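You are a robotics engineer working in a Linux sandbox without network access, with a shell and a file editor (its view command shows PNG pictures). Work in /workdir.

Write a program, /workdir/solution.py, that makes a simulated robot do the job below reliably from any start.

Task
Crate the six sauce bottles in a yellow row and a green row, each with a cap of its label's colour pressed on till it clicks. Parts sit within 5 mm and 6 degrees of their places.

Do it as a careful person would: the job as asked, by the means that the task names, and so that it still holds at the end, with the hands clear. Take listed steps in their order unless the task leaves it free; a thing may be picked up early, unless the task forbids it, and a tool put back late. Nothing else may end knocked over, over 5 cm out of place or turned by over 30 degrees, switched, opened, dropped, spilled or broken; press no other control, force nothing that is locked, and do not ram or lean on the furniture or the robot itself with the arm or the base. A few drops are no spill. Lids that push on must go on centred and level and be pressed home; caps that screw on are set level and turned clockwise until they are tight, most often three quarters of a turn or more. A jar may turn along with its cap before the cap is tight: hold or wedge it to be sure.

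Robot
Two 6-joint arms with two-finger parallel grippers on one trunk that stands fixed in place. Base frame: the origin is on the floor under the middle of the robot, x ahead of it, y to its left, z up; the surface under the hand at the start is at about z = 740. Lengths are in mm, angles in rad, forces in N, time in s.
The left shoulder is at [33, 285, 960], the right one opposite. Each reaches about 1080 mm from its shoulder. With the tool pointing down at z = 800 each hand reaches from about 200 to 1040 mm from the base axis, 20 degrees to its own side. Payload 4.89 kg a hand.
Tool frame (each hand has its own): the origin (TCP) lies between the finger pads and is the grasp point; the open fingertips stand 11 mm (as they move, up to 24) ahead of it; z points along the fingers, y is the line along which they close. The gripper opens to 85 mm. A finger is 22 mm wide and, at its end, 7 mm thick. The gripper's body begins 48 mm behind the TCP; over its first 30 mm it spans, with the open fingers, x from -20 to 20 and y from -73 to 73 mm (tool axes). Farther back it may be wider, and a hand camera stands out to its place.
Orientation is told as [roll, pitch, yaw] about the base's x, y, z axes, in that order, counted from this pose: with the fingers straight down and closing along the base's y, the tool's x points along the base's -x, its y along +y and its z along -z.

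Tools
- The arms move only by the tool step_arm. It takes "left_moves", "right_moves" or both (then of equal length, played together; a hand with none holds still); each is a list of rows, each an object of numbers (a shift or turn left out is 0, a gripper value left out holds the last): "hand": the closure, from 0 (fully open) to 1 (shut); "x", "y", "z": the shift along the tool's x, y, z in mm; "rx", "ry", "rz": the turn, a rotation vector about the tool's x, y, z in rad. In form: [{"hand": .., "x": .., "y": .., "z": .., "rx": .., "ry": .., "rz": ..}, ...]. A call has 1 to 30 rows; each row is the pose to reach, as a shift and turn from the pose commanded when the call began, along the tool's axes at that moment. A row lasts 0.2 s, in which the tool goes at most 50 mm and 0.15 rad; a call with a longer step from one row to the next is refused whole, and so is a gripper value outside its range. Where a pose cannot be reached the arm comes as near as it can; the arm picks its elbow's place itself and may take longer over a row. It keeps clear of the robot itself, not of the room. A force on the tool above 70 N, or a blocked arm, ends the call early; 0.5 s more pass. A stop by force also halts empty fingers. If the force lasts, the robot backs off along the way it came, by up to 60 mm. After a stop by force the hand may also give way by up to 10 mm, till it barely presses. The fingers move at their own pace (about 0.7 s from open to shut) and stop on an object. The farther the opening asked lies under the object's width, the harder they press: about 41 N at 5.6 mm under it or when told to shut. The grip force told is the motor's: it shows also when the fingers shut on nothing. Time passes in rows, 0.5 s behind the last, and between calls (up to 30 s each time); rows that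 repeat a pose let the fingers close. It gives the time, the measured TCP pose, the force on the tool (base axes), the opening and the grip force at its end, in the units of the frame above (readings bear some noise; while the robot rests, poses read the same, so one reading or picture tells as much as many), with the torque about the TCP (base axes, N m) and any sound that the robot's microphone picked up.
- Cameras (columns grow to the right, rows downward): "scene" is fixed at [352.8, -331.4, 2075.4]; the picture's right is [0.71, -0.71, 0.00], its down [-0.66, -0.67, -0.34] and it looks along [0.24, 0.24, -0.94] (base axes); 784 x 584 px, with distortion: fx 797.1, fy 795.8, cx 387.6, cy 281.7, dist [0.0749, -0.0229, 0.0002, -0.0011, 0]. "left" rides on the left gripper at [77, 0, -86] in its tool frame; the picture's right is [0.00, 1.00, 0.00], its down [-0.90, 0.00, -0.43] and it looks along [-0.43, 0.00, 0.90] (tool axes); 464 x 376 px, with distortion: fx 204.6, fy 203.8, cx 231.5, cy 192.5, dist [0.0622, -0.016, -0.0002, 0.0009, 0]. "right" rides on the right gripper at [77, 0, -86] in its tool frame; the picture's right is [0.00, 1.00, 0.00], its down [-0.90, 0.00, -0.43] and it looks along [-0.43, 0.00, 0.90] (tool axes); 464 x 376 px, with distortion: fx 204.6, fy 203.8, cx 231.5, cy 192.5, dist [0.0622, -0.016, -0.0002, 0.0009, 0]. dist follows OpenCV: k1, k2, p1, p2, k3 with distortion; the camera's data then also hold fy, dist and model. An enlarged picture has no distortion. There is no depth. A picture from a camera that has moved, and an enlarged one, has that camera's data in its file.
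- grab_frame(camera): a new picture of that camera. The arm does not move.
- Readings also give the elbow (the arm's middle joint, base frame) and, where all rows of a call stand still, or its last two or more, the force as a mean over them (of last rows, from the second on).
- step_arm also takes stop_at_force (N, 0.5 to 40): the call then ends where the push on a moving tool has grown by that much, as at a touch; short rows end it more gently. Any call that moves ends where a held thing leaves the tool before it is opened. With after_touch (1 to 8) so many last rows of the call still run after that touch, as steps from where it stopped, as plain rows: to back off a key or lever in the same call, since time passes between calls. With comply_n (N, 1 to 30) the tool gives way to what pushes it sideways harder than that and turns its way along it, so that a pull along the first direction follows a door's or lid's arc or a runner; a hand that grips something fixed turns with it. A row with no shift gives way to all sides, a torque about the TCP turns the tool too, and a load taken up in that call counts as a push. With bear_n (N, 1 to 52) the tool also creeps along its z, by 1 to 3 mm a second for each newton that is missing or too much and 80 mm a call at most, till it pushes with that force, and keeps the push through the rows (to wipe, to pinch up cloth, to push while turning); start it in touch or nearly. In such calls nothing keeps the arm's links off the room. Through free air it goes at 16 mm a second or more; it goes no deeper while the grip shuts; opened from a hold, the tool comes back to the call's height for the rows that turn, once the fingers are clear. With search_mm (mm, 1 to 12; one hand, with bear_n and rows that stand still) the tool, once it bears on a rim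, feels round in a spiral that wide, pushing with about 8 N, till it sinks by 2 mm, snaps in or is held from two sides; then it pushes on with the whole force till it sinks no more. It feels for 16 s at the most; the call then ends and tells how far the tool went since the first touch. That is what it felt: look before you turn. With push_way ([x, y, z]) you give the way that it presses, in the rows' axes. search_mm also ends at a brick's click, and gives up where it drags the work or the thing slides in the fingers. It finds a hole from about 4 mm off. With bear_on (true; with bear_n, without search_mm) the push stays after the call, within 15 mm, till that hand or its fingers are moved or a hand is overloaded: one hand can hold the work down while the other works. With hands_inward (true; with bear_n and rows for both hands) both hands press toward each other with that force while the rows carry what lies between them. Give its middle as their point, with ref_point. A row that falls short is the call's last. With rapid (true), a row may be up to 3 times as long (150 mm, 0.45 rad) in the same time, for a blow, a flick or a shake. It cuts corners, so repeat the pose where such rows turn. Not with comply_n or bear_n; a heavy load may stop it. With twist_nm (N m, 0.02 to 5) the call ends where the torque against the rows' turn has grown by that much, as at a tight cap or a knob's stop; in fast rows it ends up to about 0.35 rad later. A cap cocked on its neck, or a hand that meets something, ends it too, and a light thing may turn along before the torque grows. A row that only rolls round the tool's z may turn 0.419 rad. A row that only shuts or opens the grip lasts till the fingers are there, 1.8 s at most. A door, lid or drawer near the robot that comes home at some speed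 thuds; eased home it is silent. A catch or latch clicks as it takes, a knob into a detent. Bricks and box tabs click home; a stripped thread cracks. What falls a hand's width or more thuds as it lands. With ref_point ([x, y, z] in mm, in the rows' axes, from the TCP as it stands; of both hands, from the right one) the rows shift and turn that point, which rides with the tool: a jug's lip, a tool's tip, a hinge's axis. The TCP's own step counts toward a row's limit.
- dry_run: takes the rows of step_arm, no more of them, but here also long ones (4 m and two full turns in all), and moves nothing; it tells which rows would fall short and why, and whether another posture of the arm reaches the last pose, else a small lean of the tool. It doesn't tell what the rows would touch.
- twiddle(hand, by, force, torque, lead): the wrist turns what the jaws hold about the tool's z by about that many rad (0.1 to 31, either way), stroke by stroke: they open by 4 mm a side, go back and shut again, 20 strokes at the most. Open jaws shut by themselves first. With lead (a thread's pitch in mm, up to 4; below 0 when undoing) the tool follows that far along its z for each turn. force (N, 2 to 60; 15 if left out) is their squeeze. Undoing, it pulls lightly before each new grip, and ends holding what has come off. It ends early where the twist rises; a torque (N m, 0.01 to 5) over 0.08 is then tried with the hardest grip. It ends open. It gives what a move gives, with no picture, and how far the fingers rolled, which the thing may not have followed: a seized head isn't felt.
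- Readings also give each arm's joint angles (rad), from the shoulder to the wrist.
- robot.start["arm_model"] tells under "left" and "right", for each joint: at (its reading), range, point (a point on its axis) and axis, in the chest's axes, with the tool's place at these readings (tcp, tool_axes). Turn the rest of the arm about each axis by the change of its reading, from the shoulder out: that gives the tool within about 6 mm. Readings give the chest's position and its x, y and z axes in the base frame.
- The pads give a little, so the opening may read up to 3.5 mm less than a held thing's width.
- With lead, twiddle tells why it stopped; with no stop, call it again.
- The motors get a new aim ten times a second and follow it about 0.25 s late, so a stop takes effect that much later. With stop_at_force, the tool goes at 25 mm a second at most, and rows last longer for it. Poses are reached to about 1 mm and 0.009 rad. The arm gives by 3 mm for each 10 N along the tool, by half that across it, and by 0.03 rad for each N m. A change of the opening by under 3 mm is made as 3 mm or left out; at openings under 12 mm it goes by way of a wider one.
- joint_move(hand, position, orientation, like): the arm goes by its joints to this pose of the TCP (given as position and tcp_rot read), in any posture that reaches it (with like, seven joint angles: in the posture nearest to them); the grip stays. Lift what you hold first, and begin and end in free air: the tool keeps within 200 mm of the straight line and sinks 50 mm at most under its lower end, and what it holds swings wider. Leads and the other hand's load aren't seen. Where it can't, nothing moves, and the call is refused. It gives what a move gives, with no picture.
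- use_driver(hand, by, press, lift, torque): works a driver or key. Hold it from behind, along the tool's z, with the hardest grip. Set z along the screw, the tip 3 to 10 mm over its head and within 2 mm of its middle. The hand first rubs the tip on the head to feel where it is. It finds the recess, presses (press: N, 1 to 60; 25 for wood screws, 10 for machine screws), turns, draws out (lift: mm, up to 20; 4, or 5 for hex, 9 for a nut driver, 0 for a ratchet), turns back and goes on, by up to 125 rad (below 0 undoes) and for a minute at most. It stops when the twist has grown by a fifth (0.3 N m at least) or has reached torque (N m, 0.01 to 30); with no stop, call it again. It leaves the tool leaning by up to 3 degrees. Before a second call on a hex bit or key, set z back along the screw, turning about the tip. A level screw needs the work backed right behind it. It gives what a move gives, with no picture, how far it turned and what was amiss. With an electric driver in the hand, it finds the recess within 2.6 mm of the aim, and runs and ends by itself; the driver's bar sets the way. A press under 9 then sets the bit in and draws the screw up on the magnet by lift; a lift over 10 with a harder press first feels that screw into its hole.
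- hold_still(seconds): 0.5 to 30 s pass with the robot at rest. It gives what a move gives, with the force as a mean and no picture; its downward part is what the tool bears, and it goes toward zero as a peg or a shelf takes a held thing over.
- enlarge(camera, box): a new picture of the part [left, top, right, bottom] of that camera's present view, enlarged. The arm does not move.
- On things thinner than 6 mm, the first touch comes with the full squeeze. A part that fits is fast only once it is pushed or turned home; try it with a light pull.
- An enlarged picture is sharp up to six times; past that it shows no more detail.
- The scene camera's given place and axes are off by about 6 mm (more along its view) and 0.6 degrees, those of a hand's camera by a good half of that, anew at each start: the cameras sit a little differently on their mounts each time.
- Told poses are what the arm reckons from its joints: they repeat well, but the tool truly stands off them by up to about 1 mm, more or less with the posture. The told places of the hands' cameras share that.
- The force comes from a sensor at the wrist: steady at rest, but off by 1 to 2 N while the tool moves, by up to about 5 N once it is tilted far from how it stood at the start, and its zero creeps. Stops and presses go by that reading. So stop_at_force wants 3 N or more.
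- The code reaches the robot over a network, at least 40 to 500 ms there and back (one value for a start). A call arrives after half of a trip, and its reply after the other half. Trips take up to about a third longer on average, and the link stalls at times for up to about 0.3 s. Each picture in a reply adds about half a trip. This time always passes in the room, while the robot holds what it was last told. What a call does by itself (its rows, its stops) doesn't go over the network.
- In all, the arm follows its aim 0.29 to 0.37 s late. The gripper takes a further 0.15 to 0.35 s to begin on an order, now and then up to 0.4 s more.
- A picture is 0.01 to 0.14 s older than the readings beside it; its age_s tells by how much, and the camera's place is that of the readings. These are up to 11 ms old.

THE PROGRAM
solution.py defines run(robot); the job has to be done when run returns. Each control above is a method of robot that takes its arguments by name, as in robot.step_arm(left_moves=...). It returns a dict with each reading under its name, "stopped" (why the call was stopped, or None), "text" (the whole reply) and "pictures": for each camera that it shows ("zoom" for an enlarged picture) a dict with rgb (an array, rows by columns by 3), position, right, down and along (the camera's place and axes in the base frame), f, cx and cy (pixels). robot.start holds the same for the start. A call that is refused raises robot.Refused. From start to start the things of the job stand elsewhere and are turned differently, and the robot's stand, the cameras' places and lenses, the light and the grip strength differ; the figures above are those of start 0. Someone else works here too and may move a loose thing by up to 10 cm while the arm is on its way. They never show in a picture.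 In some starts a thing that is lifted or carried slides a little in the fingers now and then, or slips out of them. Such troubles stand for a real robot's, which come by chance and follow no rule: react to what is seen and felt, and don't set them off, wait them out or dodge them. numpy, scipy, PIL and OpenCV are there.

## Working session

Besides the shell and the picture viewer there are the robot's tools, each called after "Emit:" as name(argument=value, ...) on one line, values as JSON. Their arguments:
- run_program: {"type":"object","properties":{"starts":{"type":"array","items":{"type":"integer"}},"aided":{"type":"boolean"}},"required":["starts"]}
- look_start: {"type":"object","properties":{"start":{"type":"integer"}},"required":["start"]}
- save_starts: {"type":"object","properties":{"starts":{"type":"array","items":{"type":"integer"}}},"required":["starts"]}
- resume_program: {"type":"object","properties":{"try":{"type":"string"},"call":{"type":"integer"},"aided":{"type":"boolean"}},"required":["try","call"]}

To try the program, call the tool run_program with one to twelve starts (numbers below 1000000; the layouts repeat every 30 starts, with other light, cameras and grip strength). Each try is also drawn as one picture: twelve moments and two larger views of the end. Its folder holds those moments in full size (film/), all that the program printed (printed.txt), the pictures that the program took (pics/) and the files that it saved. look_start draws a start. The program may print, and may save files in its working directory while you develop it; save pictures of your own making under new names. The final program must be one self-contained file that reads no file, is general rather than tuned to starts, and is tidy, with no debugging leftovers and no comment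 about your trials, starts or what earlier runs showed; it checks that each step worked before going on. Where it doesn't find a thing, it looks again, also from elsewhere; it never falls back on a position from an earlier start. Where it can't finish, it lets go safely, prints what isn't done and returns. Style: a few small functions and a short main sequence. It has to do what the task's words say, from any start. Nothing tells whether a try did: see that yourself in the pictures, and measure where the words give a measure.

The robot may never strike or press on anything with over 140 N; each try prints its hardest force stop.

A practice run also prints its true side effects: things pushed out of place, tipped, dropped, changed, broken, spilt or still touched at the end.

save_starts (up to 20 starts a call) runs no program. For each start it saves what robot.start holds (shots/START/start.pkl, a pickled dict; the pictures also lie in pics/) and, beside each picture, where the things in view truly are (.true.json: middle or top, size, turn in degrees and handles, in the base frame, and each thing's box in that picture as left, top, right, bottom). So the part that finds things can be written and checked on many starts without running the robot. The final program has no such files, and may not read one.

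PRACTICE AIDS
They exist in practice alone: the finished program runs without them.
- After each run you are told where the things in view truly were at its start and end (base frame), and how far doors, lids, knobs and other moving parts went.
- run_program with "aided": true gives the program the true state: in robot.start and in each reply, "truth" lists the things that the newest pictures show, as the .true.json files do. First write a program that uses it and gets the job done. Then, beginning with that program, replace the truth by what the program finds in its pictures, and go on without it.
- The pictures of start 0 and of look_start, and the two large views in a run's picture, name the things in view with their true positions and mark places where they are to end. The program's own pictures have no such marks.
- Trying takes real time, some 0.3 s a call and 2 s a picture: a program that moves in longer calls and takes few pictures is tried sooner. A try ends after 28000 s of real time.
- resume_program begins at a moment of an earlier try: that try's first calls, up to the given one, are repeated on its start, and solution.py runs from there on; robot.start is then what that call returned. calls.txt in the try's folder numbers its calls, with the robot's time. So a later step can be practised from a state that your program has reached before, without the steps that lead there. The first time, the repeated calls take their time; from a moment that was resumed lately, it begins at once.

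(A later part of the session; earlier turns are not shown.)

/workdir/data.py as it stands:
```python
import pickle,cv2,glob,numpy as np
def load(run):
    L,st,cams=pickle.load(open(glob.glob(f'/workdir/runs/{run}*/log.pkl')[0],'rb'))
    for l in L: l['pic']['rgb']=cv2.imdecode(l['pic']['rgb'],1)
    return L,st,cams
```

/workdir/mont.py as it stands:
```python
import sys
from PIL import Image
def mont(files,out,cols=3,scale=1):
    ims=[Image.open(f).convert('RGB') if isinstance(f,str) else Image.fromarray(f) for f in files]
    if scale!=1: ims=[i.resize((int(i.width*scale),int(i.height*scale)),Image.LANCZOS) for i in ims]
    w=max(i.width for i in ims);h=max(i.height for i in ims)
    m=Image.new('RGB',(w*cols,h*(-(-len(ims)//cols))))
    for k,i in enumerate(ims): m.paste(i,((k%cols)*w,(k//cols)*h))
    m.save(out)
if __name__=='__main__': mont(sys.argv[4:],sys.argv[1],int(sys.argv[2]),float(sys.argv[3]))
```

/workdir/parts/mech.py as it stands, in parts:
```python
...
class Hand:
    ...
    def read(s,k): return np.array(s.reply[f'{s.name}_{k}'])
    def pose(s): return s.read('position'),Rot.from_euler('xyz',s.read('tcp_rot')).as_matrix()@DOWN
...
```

```bash
cd /workdir; awk '/^yellow cap/{n++} n==3' runs/008_start33/printed.txt | tail -19 | cut -c1-170; awk '/^green cap/{n++} n==1' runs/008_start4/printed.txt | tail -15 | cut -c1-170; grep -B6 -A4 MOVED runs/008_start2/printed.txt | cut -c1-110
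```

```text
  held [602.5 -21.  978. ] ([602.0, -21.0, 986.0], 0, [978.0, 995.0])
  mouth [604.0, -19.0, 838.0] [748.0, 928.0]
    right 396.2 [ 604.2  -18.4 1004.2] [-0.003  0.002  0.632] F [ 0.2 -0.5  0.2] M [0.09 0.03 0.  ] o 35.6 33.7  {}
    right 399.7 [604.4 -18.6 942.7] [-0.003  0.002  0.632] F [-0.1 -0.6  1.2] M [0.04 0.09 0.  ] o 35.6 34.5 stopped in row 3 (right hand):  {}
  cap foot [604.5 -18.6 916.5]
    right 401.6 [604.5 -18.5 942.7] [-0.003  0.002  0.632] F [-0.1 -0.7  1.7] M [0.04 0.1  0.  ] o 35.6 33.9 stopped in row 6 (right hand):  {}
  cap foot 14 None [604.6 -18.5 916.5]
    right 403.7 [604.9 -18.1 941.8] [-0.005 -0.003  0.632] F [-0.1 -0.8  0.3] M [0.06 0.08 0.01] o 35.6 33.8 stopped in row 7 (right hand):  {}
  cap foot 20 None [605.1 -18.1 915.6]
    right 406.6 [605.2 -17.9 934.6] [-0.005 -0.012  0.639] F [-2.1 -2.8 25.8] M [0.02 0.1  0.02] o 35.6 34.0  {}
  cap foot 28 None [605.6 -17.8 908.4]
    right 409.5 [605.4 -17.7 913.2] [-0.005 -0.012  0.639] F [ 1.2 -0.3 21.3] M [ 0.04  0.13 -0.01] o 34.7 33.5  {}
  cap foot 40 None [605.8 -17.6 887. ]
    right 411.4 [605.4 -17.7 912.3] [-0.004 -0.012  0.639] F [ 0.4 -0.2  0.2] M [0.03 0.06 0.  ] o 50.4 0.0  {'heard': 'snap'}
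    right 412.6 [604.3 -18.2 957.2] [ 0.    -0.005  0.639] F [ 0.5 -0.2 -0.1] M [ 0.05  0.08 -0.01] o 50.4 0.0  {}
  placed [602.  -20.3] [604.0, -19.0, 925.0] 0 [916.0, 933.0]
    right 413.9 [ 605.   -17.9 1009.9] [ 0.002 -0.005  0.639] F [ 0.3 -0.4 -0.3] M [0.08 0.04 0.  ] o 50.4 0.0  {}
.
                                                                                                                                                                          
    right 201.4 [ 652.1  -17.  1004.4] [-0.003  0.004  1.124] F [ 0.7 -0.4  0.4] M [0.03 0.1  0.01] o 35.6 31.4  {}
    right 205.2 [651.5 -16.7 942.5] [-0.003  0.004  1.122] F [ 0.5 -0.3  1.1] M [0.05 0.06 0.01] o 35.6 32.0 stopped in row 3 (right hand):  {}
  cap foot [651.6 -16.6 916.6]
    right 207.4 [651.6 -16.6 942.4] [-0.003  0.004  1.122] F [-0.2 -0.9  2.5] M [0.08 0.06 0.01] o 35.6 31.8 stopped in row 6 (right hand):  {}
  cap foot 14 None [651.7 -16.5 916.5]
    right 209.8 [651.6 -16.6 942.1] [-0.003  0.003  1.124] F [ 0.1 -0.3  0.8] M [0.03 0.08 0.01] o 35.6 32.0 stopped in row 7 (right hand):  {}
  cap foot 20 None [651.8 -16.5 916.2]
    right 213.0 [652.1 -16.4 934.3] [-0.009 -0.004  1.124] F [-2.7 -0.4 24.6] M [0.07 0.06 0.01] o 35.1 30.7  {}
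  cap foot 28 None [652.5 -16.2 908.4]
    right 216.2 [652.2 -15.7 912.8] [-0.005 -0.003  1.126] F [-1.5  0.3 21.3] M [0.02 0.19 0.09] o 34.8 29.2  {'heard': 'snap'}
  cap foot 40 snap [652.5 -15.4 886.9]
    right 218.3 [652.1 -15.7 912.9] [-0.003 -0.002  1.126] F [ 0.7 -0.3  0.1] M [0.02 0.09 0.02] o 49.7 0.1  {}
    right 219.7 [651.7 -16.6 957. ] [0.    0.002 1.126] F [ 0.6 -0.3 -0.4] M [ 0.04  0.09 -0.02] o 49.7 0.1  {}
  placed [651.5 -17. ] [652.0, -17.0, 923.0] 0 [915.0, 932.0]
    right 221.7 [ 651.6  -16.6 1009.7] [0.002 0.004 1.126] F [ 1.1 -0.3 -1.1] M [ 0.03  0.17 -0.02] o 49.7 0.1  {}
  placed [556.4 178. ] [556.0, 178.0, 838.0] 0 [748.0, 928.0]
    right 335.0 [ 556.   176.3 1009.7] [ 0.002 -0.002  0.876] F [ 0.1  0.1 -0.5] M [0. 0. 0.] o 50.4 0.0  {}
yellow cap [377.  66.] -> [581.3  49.5] left lean 0.00 yaws -0.84 -0.62 gaps 98 19
    right 341.4 [ 402.3 -400.4 1150.3] [0.002 0.003 0.005] F [-0.3  1.1 -0.2] M [-0.17 -0.04  0.  ] o 50.4 0.1
    left 345.1 [ 376.8   65.8 1009.4] [ 0.    -0.002 -0.841] F [ 0.3  0.5 -0.4] M [-0.08  0.07  0.01] o 50.4 0
    left 347.5 [376.7  67.1 811.2] [ 0.    -0.002 -0.841] F [0.7 0.1 0.1] M [-0.03  0.13  0.02] o 50.4 0.1  {}
MOVED {'kind': 'cap', 'colour': 'yellow', 'xy': array([377.,  66.]), 'done': False} {'name': 'yellow bottle ca
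    left 349.8 [ 377.3   66.7 1009.8] [ 0.    -0.002 -0.841] F [ 0.9 -0.6 -0.2] M [0.07 0.15 0.01] o 50.4 0.0 
NOW {'kind': 'cap', 'colour': 'yellow', 'xy': array([302.,  48.]), 'done': False}
    left 351.4 [ 301.8   47.8 1010.2] [ 0.002  0.003 -0.841] F [ 0.5  0.4 -0.4] M [-0.07  0.11 -0.01] o 50.4 0
    left 353.9 [301.7  47.6 811.4] [ 0.     0.005 -0.841] F [ 0.4 -0.2  0.3] M [0.04 0.06 0.  ] o 50.4 0.1  {}
```

```bash
cd /workdir; cat > parts/a_head.py <<'E'
"""Crates six sauce bottles in a green and a yellow row and presses a matching cap on each.

Lengths are in mm, angles in rad, forces in N, all in the robot's base frame.
"""
from dataclasses import dataclass, field

import cv2
import numpy as np
from scipy.optimize import least_squares
from scipy.spatial.transform import Rotation

TABLE = 740.0
UP = np.array([0.0, 0.0, 1.0])
BOTTLE_HEIGHT, BOTTLE_RADIUS = 180.0, 28.5
CAP_HEIGHT, CAP_RADIUS = 16.4, 18.0
CRATE_HALF = np.array([116.5, 69.5, 82.0])      # half length, half width, height
CRATE_FLOOR, CELL_PITCH = 8.0, 65.5


def turn(angle):
    return Rotation.from_euler("z", angle).as_matrix()


def placed(points, pose):
    """Points of a thing that stands on the table at pose (x, y, yaw), in the base frame."""
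    return np.asarray(points, float) @ turn(pose[2]).T + [pose[0], pose[1], TABLE]


def distance(a, b):
    return np.hypot(a[0] - b[0], a[1] - b[1])

E
cat > parts/b_view.py <<'E'

# ---------------------------------------------------------------- pictures

BRIGHT = np.array([1, 1, 1]) / 3                 # mixes of log red, green and blue
HUE = {"green": np.array([-1.0, 1.0, 0.0]), "yellow": np.array([-0.5, 1.5, -1.0]),
       "wood": np.array([1.0, 0.0, -1.0])}


class View:
    """An enlarged picture of a hand camera, with the camera's mounting error (mm, mrad)."""

    def __init__(self, picture, error):
        self.picture, self.error = picture, error
        self.log = cv2.GaussianBlur(np.log(picture["rgb"].astype(np.float32) + 15), (0, 0), 0.8)

    def camera(self, error=None):
        error = self.error if error is None else error
        axes = np.column_stack([self.picture[k] for k in ("right", "down", "along")])
        return (self.picture["position"] + axes @ error[:3],
                axes @ Rotation.from_rotvec(error[3:] / 1000).as_matrix())

    def project(self, points, error=None):
        position, axes = self.camera(error)
        q = (points - position) @ axes
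        lens = self.picture
        return q[..., :2] / np.maximum(q[..., 2:], 1) * lens["f"] + [lens["cx"], lens["cy"]]


def sample(image, pixels):
    """The image's values at these pixels (rows by columns by 2); NaN outside the picture."""
    return cv2.remap(image, pixels.astype(np.float32), None, cv2.INTER_LINEAR,
                     borderMode=cv2.BORDER_CONSTANT, borderValue=(np.nan,) * 3)


def mean_seen(values, doubt=0.5):
    """Mean over the views that saw a place; few views count for less."""
    return np.nansum(values, axis=0) / (np.isfinite(values).sum(axis=0) + doubt)

E
cat > parts/c_survey.py <<'E'

# ---------------------------------------------------------------- finding things on the table

GRID_STEP = 3.0
GRID = np.stack(np.meshgrid(np.arange(180, 1060, GRID_STEP), np.arange(-660, 660, GRID_STEP),
                            indexing="ij"), axis=-1)


def grid_at(height, grid=GRID):
    return np.dstack([grid, np.full(grid.shape[:2], TABLE + height)])


def tint(view, colour):
    """How much of the colour each pixel has beyond the table's own, from 0 to 1."""
    level = view.log @ HUE[colour].astype(np.float32)
    level = level - np.median(level)
    if colour == "yellow":
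        level -= 3 * np.maximum(tint(view, "green") * 0.4 - 0.05, 0)
    return np.clip((level - 0.08) / 0.4, 0, 1)


def cap_evidence(views, colour):
    """Per grid place: a disc of this colour and of a cap's size that all views agree on."""
    radius = GRID_STEP * np.hypot(*np.mgrid[-11:12, -11:12])
    disc, ring = radius < 16, (radius > 24) & (radius < 32)
    kernel = disc / disc.sum() - 1.5 * ring / ring.sum()
    scores = []
    for view in views:
        flat = sample(tint(view, colour), view.project(grid_at(12)))
        score = cv2.filter2D(np.nan_to_num(flat), -1, kernel)
        scores.append(np.where(np.isnan(flat), np.nan, np.clip(1.5 * score, 0, 1)))
    return mean_seen(scores)


def bottle_evidence(views, colour):
    """Per grid place: a label of this colour round an upright bottle."""
    grid = GRID[::2, ::2]
    label = [(BOTTLE_RADIUS * np.cos(a), BOTTLE_RADIUS * np.sin(a), z)
             for a in (-0.8, 0, 0.8) for z in (38, 60, 82)]
    around = [(0, 42, 45), (0, -42, 45), (0, 42, 75), (0, -42, 75), (36, 0, 0), (0, 0, 130)]
    total, weight = 0, 0.5
    for view in views:
        level = tint(view, colour)
        away = view.camera()[0][:2] - grid
        span = np.linalg.norm(away, axis=-1)
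        front = away / span[..., None]
        side = front[..., ::-1] * [-1, 1]
        inner, outer = ([sample(level, view.project(grid_at(z, grid + a * front + b * side)))
                         for a, b, z in points] for points in (label, around))
        score = np.mean(inner, axis=0) - np.mean(np.nan_to_num(outer), axis=0)
        slant = np.clip((span - 70) / 100, 0, 1) * np.isfinite(score)   # labels hide from above
        total, weight = total + slant * np.nan_to_num(score), weight + slant
    return cv2.resize(total / weight, None, fx=2, fy=2)[:GRID.shape[0], :GRID.shape[1]]


def peaks(evidence, count, least, apart):
    """The places of the strongest separate peaks."""
    evidence, found = cv2.GaussianBlur(evidence, (0, 0), 1), []
    while len(found) < count and evidence.max() > least:
        found.append(GRID[np.unravel_index(evidence.argmax(), evidence.shape)].copy())
        evidence[np.linalg.norm(GRID - found[-1], axis=-1) < apart] = 0
    return found


def best_pose(layers, yaws):
    """The score and (x, y, yaw) at which patterns (functions of own x, y) fit their maps best."""
    x, y = GRID_STEP * np.mgrid[-90:91, -90:91]
    best = (-np.inf, None)
    for yaw in yaws:
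        u, v = x * np.cos(yaw) + y * np.sin(yaw), y * np.cos(yaw) - x * np.sin(yaw)
        score = 0
        for flat, pattern in layers:
            kernel = pattern(u, v)
            score = score + cv2.filter2D(flat, -1, kernel / np.abs(kernel).sum(),
                                         borderType=cv2.BORDER_CONSTANT)
        if score.max() > best[0]:
            best = (score.max(), np.r_[GRID[np.unravel_index(score.argmax(), score.shape)], yaw])
    return best


def find_crate(views):
    """Rough pose of the crate, from the bright top faces of its walls and dividers."""
    def ridge(offset, width):
        return (1 - (offset / width) ** 2) * np.exp(-(offset / width) ** 2 / 2)

    def dividers(u, v):
        return ridge(v, 4) * (abs(u) < 90) + ridge(abs(u) - CELL_PITCH / 2, 4) * (abs(v) < 58)

    def walls(u, v):
        return ridge(abs(v) - 67, 5) * (abs(u) < 100) + ridge(abs(u) - 103, 7) * (abs(v) < 65)

    def relief(height):
        maps = []
        for view in views:
            level = view.log[..., 0]
            detail = np.tanh((level - cv2.GaussianBlur(level, (0, 0), 6)) / 0.1)
            maps.append(sample(detail, view.project(grid_at(height))))
        return mean_seen(maps, doubt=1)

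    layers = [(relief(60), dividers), (relief(76), walls)]
    return best_pose(layers, np.radians(np.arange(0, 180, 4)))


def find_leaflet(views):
    """Pose of the middle of the standing leaflet's front edge: paper behind, wood before."""
    def edge(u, v):
        behind = (u > 0) & (u < 45)
        return (1.0 * behind - ((u <= 0) & (u > -45))) * (abs(v) < 210) \
            - 2.0 * (behind & (abs(v) > 215) & (abs(v) < 250))

    maps = []
    for view in views:
        level = view.log @ HUE["wood"].astype(np.float32)
        paper = np.clip((np.median(level) - level) / 0.2, 0, 1)
        maps.append(sample(paper * (view.picture["rgb"].max(axis=2) < 245), view.project(grid_at(4))))
    return best_pose([(mean_seen(maps), edge)], np.radians(np.arange(-40, 41, 4)))

E
cat > ev_survey.py <<'E'
import sys,time,glob
from data import *
from mont import mont
for p in('a_head','b_view','c_survey'): exec(open(f'parts/{p}.py').read())
ims=[]
for run in sys.argv[1:]:
  for d in sorted(glob.glob(f'runs/{run}*')):
    L,st,c=load(d[5:]); S=[l for l in L if l['tag']=='survey'][:16]; V=[View(l['pic'],np.zeros(6)) for l in S]
    T={(t['name'],tuple(t['centre'])):t for l in S for t in l['truth']}.values(); t0=time.time(); out=d[5:]+' ';E=[]
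    for kind,fn,nm in(('cap',cap_evidence,'cap'),('bottle',bottle_evidence,'sauce')):
        for col in('green','yellow'):
            e=fn(V,col); E.append(e); P=peaks(e,5,0,50); tr=np.array([t['centre'][:2] for t in T if nm in t['name'] and col in t['name']]); e=cv2.GaussianBlur(e,(0,0),1)
            sc=[(np.linalg.norm(tr-p,axis=1).min(),e[int((p[0]-180)/3),int((p[1]+660)/3)]) for p in P]
            good=[s for s in sc if s[0]<20]; bad=[s[1] for s in sc if s[0]>=20]
            out+='| %s%s n%d e%2.0f %.2f/%.2f '%(col[0],kind[0],len(good),max(g[0] for g in good),min(g[1] for g in good),max(bad,default=0))
    s,p=find_crate(V); cr=[t for t in T if 'crate' in t['name']][0]; out+='| cr %.2f %s %d'%(s,(p[:2]-cr['centre'][:2]).round(),(np.degrees(p[2])-cr['yaw']+90)%180-90)
    s,p=find_leaflet(V); lf=[t for l in L for t in l['truth'] if 'leaf' in t['name']][0]; a=np.radians(lf['yaw']+90)
    out+='| lf %.2f %s %d'%(s,(p[:2]-lf['centre'][:2]+96.5*np.array([np.cos(a),np.sin(a)])).round(),np.degrees(p[2]-a))
    print(out,'%.1fs'%(time.time()-t0))
    ims+=[(np.clip(np.dstack([E[1],np.maximum(E[0],E[1]),0*E[0]])+np.dstack([E[3],0*E[0],E[2]]),0,1)[::-1,::-1]*255).astype(np.uint8)]
mont(ims[:12],'v/a.png',4)
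E
python3 ev_survey.py 007 008
```

```text
007_start0 | gc n3 e 1 0.74/0.50 | yc n2 e 8 0.58/0.52 | gb n3 e 5 0.35/0.31 | yb n3 e 8 0.57/0.27 | cr 0.60 [-5. -3.] 2| lf 0.16 [-16.  -5.] 0 2.0s
008_start1 | gc n3 e 7 0.78/0.44 | yc n3 e 9 0.72/0.48 | gb n3 e 8 0.35/0.36 | yb n3 e14 0.47/0.43 | cr 0.88 [0. 4.] -2| lf 0.18 [-572.  385.] 2 1.8s
008_start2 | gc n3 e 2 0.86/0.43 | yc n3 e 6 0.50/0.64 | gb n3 e 9 0.50/0.36 | yb n3 e 9 0.57/0.42 | cr 0.74 [-1.  3.] -1| lf 0.12 [-15.  -1.] 0 1.7s
008_start3 | gc n3 e 6 0.86/0.56 | yc n3 e 6 0.85/0.47 | gb n3 e 2 0.45/0.37 | yb n3 e 7 0.62/0.37 | cr 0.64 [-4. -5.] 0| lf 0.13 [106. -20.] 4 1.8s
008_start33 | gc n3 e 2 0.82/0.57 | yc n3 e 3 0.52/0.52 | gb n3 e 6 0.43/0.34 | yb n3 e 6 0.52/0.37 | cr 0.83 [-1. -2.] 0| lf 0.19 [-536.  181.] 0 1.9s
008_start4 | gc n3 e 7 0.83/0.49 | yc n3 e 4 0.86/0.54 | gb n3 e 6 0.41/0.39 | yb n3 e 7 0.73/0.38 | cr 0.65 [-5.  1.] 0| lf 0.14 [-4. 53.] 0 2.0s
008_start5 | gc n3 e 6 0.85/0.46 | yc n3 e 5 0.78/0.62 | gb n3 e 8 0.56/0.35 | yb n3 e 7 0.74/0.39 | cr 0.78 [ 0. -1.] 1| lf 0.18 [-5.  1.] -2 1.8s
```

View /workdir/v/a.png

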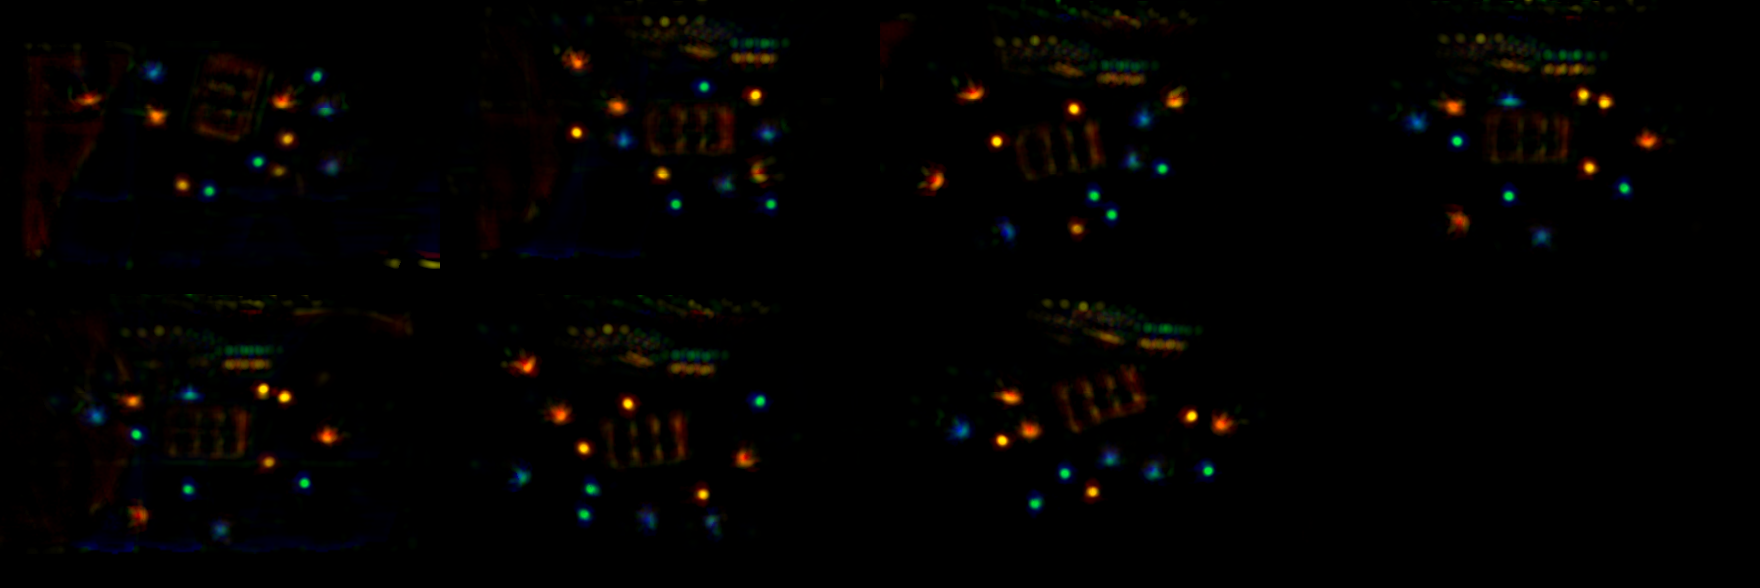

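```bash
cd /workdir; cat > ev_col.py <<'E'
import sys,glob
from data import *
for p in('a_head','b_view'): exec(open(f'parts/{p}.py').read())
# colour scatter: (log R/G, log G/B) relative to the picture's median, by class
W=700; ims=[]
for off in(15,4):
  im=np.full((W,W,3),255,np.uint8)
  for d in sorted(glob.glob('runs/00[78]*')):
    L,st,c=load(d[5:])
    for l in [l for l in L if l['tag']=='survey'][:16]:
        v=View(l['pic'],np.zeros(6)); g=np.log(cv2.GaussianBlur(l['pic']['rgb'].astype(np.float32),(0,0),1)+off); ab=np.dstack([g[...,0]-g[...,1],g[...,1]-g[...,2]]); m=np.median(ab,axis=(0,1))
        def put(P,col):
            for q in sample(ab,v.project(np.array(P,float))[None])[0]:
                if np.isfinite(q).all(): q=q-m; cv2.circle(im,(int(400+q[0]*250),int(500-q[1]*250)),1,col,-1)
        put(np.c_[np.random.rand(40,2)*[500,900]+[300,-450],np.full(40,740)],(170,170,170))
        for t in l['truth']:
            c=np.array(t['centre']); f=v.camera()[0]-c; f[2]=0; n=np.linalg.norm(f); f/=n
            if 'cap' in t['name']: put([c+[0,0,8]],(220,180,0) if 'yel' in t['name'] else(0,170,0))
            if 'sauce' in t['name'] and n>150: put([c+f*28+[0,0,z] for z in(-50,-5)],(255,0,255) if 'yel' in t['name'] else(0,200,200)); put([c+[0,0,45]],(255,0,0))
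            if 'crate' in t['name']: put(c+np.random.rand(5,3)*80-40,(120,60,0))
  for k in np.arange(-1.5,2,.5): cv2.line(im,(int(400+k*250),0),(int(400+k*250),W),(0,0,0)); cv2.line(im,(0,int(500-k*250)),(W,int(500-k*250)),(0,0,0))
  cv2.circle(im,(400,500),5,(0,0,255),-1); ims.append(im)
from mont import mont
mont(ims,'v/b.png',2)
E
python3 ev_col.py
```

```text
(no output)
```

View /workdir/v/b.png

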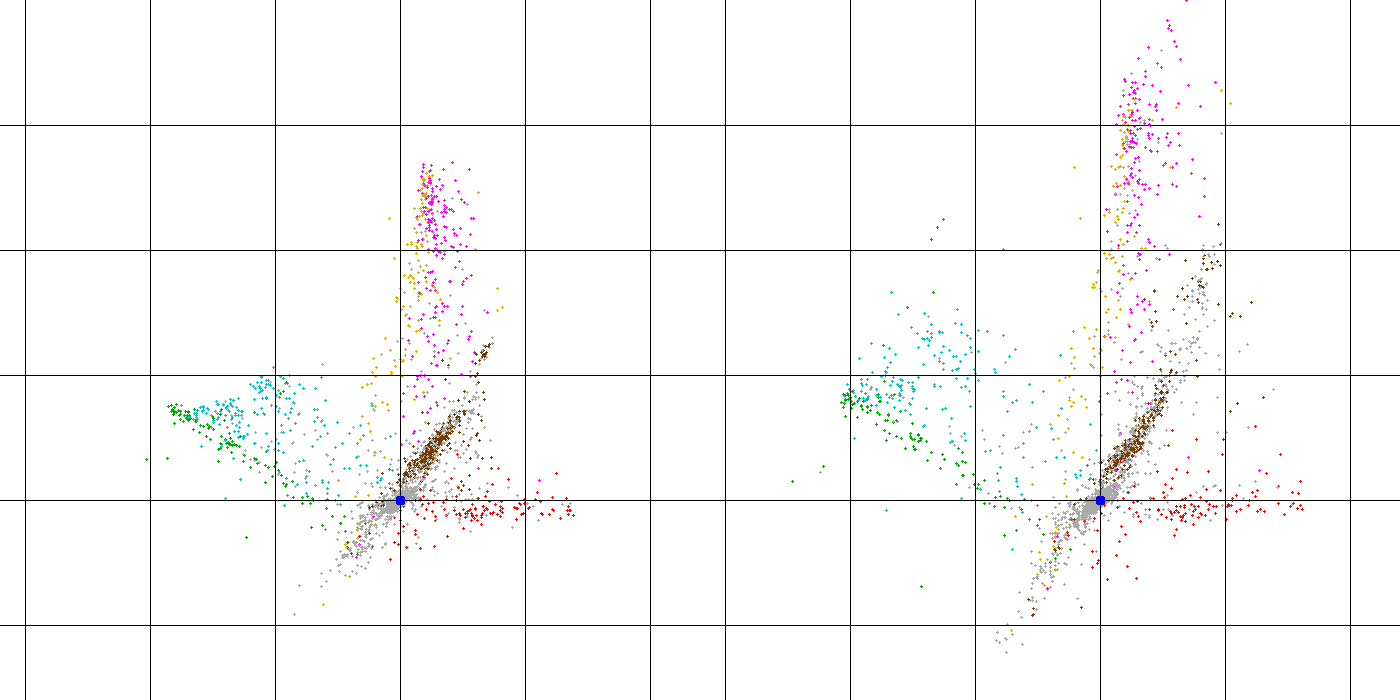

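```bash
cd /workdir && ls && ls parts runs && cat parts/a_head.py parts/b_view.py parts/c_survey.py
```

```text
base.py
chk.py
data.py
ev_col.py
ev_survey.py
fitcrate.py
mont.py
parts
pics
runs
shots
solution.py
start0
truth.py
v
parts:
a_head.py
b_view.py
c_survey.py
mech.py

runs:
003_start23
004_start6
005_start6
006_start0
006_start1
007_start0
008_start1
008_start2
008_start3
008_start33
008_start4
008_start5
"""Crates six sauce bottles in a green and a yellow row and presses a matching cap on each.

Lengths are in mm, angles in rad, forces in N, all in the robot's base frame.
"""
from dataclasses import dataclass, field

import cv2
import numpy as np
from scipy.optimize import least_squares
from scipy.spatial.transform import Rotation

TABLE = 740.0
UP = np.array([0.0, 0.0, 1.0])
BOTTLE_HEIGHT, BOTTLE_RADIUS = 180.0, 28.5
CAP_HEIGHT, CAP_RADIUS = 16.4, 18.0
CRATE_HALF = np.array([116.5, 69.5, 82.0])      # half length, half width, height
CRATE_FLOOR, CELL_PITCH = 8.0, 65.5


def turn(angle):
    return Rotation.from_euler("z", angle).as_matrix()


def placed(points, pose):
    """Points of a thing that stands on the table at pose (x, y, yaw), in the base frame."""
    return np.asarray(points, float) @ turn(pose[2]).T + [pose[0], pose[1], TABLE]


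def distance(a, b):
    return np.hypot(a[0] - b[0], a[1] - b[1])


# ---------------------------------------------------------------- pictures

BRIGHT = np.array([1, 1, 1]) / 3                 # mixes of log red, green and blue
HUE = {"green": np.array([-1.0, 1.0, 0.0]), "yellow": np.array([-0.5, 1.5, -1.0]),
       "wood": np.array([1.0, 0.0, -1.0])}


class View:
    """An enlarged picture of a hand camera, with the camera's mounting error (mm, mrad)."""

    def __init__(self, picture, error):
        self.picture, self.error = picture, error
        self.log = cv2.GaussianBlur(np.log(picture["rgb"].astype(np.float32) + 15), (0, 0), 0.8)

    def camera(self, error=None):
        error = self.error if error is None else error
        axes = np.column_stack([self.picture[k] for k in ("right", "down", "along")])
        return (self.picture["position"] + axes @ error[:3],
                axes @ Rotation.from_rotvec(error[3:] / 1000).as_matrix())

    def project(self, points, error=None):
        position, axes = self.camera(error)
        q = (points - position) @ axes
        lens = self.picture
        return q[..., :2] / np.maximum(q[..., 2:], 1) * lens["f"] + [lens["cx"], lens["cy"]]


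def sample(image, pixels):
    """The image's values at these pixels (rows by columns by 2); NaN outside the picture."""
    return cv2.remap(image, pixels.astype(np.float32), None, cv2.INTER_LINEAR,
                     borderMode=cv2.BORDER_CONSTANT, borderValue=(np.nan,) * 3)


def mean_seen(values, doubt=0.5):
    """Mean over the views that saw a place; few views count for less."""
    return np.nansum(values, axis=0) / (np.isfinite(values).sum(axis=0) + doubt)


# ---------------------------------------------------------------- finding things on the table

GRID_STEP = 3.0
GRID = np.stack(np.meshgrid(np.arange(180, 1060, GRID_STEP), np.arange(-660, 660, GRID_STEP),
                            indexing="ij"), axis=-1)


def grid_at(height, grid=GRID):
    return np.dstack([grid, np.full(grid.shape[:2], TABLE + height)])


def tint(view, colour):
    """How much of the colour each pixel has beyond the table's own, from 0 to 1."""
    level = view.log @ HUE[colour].astype(np.float32)
    level = level - np.median(level)
    if colour == "yellow":
        level -= 3 * np.maximum(tint(view, "green") * 0.4 - 0.05, 0)
    return np.clip((level - 0.08) / 0.4, 0, 1)


def cap_evidence(views, colour):
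    """Per grid place: a disc of this colour and of a cap's size that all views agree on."""
    radius = GRID_STEP * np.hypot(*np.mgrid[-11:12, -11:12])
    disc, ring = radius < 16, (radius > 24) & (radius < 32)
    kernel = disc / disc.sum() - 1.5 * ring / ring.sum()
    scores = []
    for view in views:
        flat = sample(tint(view, colour), view.project(grid_at(12)))
        score = cv2.filter2D(np.nan_to_num(flat), -1, kernel)
        scores.append(np.where(np.isnan(flat), np.nan, np.clip(1.5 * score, 0, 1)))
    return mean_seen(scores)


def bottle_evidence(views, colour):
    """Per grid place: a label of this colour round an upright bottle."""
    grid = GRID[::2, ::2]
    label = [(BOTTLE_RADIUS * np.cos(a), BOTTLE_RADIUS * np.sin(a), z)
             for a in (-0.8, 0, 0.8) for z in (38, 60, 82)]
    around = [(0, 42, 45), (0, -42, 45), (0, 42, 75), (0, -42, 75), (36, 0, 0), (0, 0, 130)]
    total, weight = 0, 0.5
    for view in views:
        level = tint(view, colour)
        away = view.camera()[0][:2] - grid
        span = np.linalg.norm(away, axis=-1)
        front = away / span[..., None]
        side = front[..., ::-1] * [-1, 1]
        inner, outer = ([sample(level, view.project(grid_at(z, grid + a * front + b * side)))
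                         for a, b, z in points] for points in (label, around))
        score = np.mean(inner, axis=0) - np.mean(np.nan_to_num(outer), axis=0)
        slant = np.clip((span - 70) / 100, 0, 1) * np.isfinite(score)   # labels hide from above
        total, weight = total + slant * np.nan_to_num(score), weight + slant
    return cv2.resize(total / weight, None, fx=2, fy=2)[:GRID.shape[0], :GRID.shape[1]]


def peaks(evidence, count, least, apart):
    """The places of the strongest separate peaks."""
    evidence, found = cv2.GaussianBlur(evidence, (0, 0), 1), []
    while len(found) < count and evidence.max() > least:
        found.append(GRID[np.unravel_index(evidence.argmax(), evidence.shape)].copy())
        evidence[np.linalg.norm(GRID - found[-1], axis=-1) < apart] = 0
    return found


def best_pose(layers, yaws):
    """The score and (x, y, yaw) at which patterns (functions of own x, y) fit their maps best."""
    x, y = GRID_STEP * np.mgrid[-90:91, -90:91]
    best = (-np.inf, None)
    for yaw in yaws:
        u, v = x * np.cos(yaw) + y * np.sin(yaw), y * np.cos(yaw) - x * np.sin(yaw)
        score = 0
        for flat, pattern in layers:
            kernel = pattern(u, v)
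            score = score + cv2.filter2D(flat, -1, kernel / np.abs(kernel).sum(),
                                         borderType=cv2.BORDER_CONSTANT)
        if score.max() > best[0]:
            best = (score.max(), np.r_[GRID[np.unravel_index(score.argmax(), score.shape)], yaw])
    return best


def find_crate(views):
    """Rough pose of the crate, from the bright top faces of its walls and dividers."""
    def ridge(offset, width):
        return (1 - (offset / width) ** 2) * np.exp(-(offset / width) ** 2 / 2)

    def dividers(u, v):
        return ridge(v, 4) * (abs(u) < 90) + ridge(abs(u) - CELL_PITCH / 2, 4) * (abs(v) < 58)

    def walls(u, v):
        return ridge(abs(v) - 67, 5) * (abs(u) < 100) + ridge(abs(u) - 103, 7) * (abs(v) < 65)

    def relief(height):
        maps = []
        for view in views:
            level = view.log[..., 0]
            detail = np.tanh((level - cv2.GaussianBlur(level, (0, 0), 6)) / 0.1)
            maps.append(sample(detail, view.project(grid_at(height))))
        return mean_seen(maps, doubt=1)

    layers = [(relief(60), dividers), (relief(76), walls)]
    return best_pose(layers, np.radians(np.arange(0, 180, 4)))


def find_leaflet(views):
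    """Pose of the middle of the standing leaflet's front edge: paper behind, wood before."""
    def edge(u, v):
        behind = (u > 0) & (u < 45)
        return (1.0 * behind - ((u <= 0) & (u > -45))) * (abs(v) < 210) \
            - 2.0 * (behind & (abs(v) > 215) & (abs(v) < 250))

    maps = []
    for view in views:
        level = view.log @ HUE["wood"].astype(np.float32)
        paper = np.clip((np.median(level) - level) / 0.2, 0, 1)
        maps.append(sample(paper * (view.picture["rgb"].max(axis=2) < 245), view.project(grid_at(4))))
    return best_pose([(mean_seen(maps), edge)], np.radians(np.arange(-40, 41, 4)))
```

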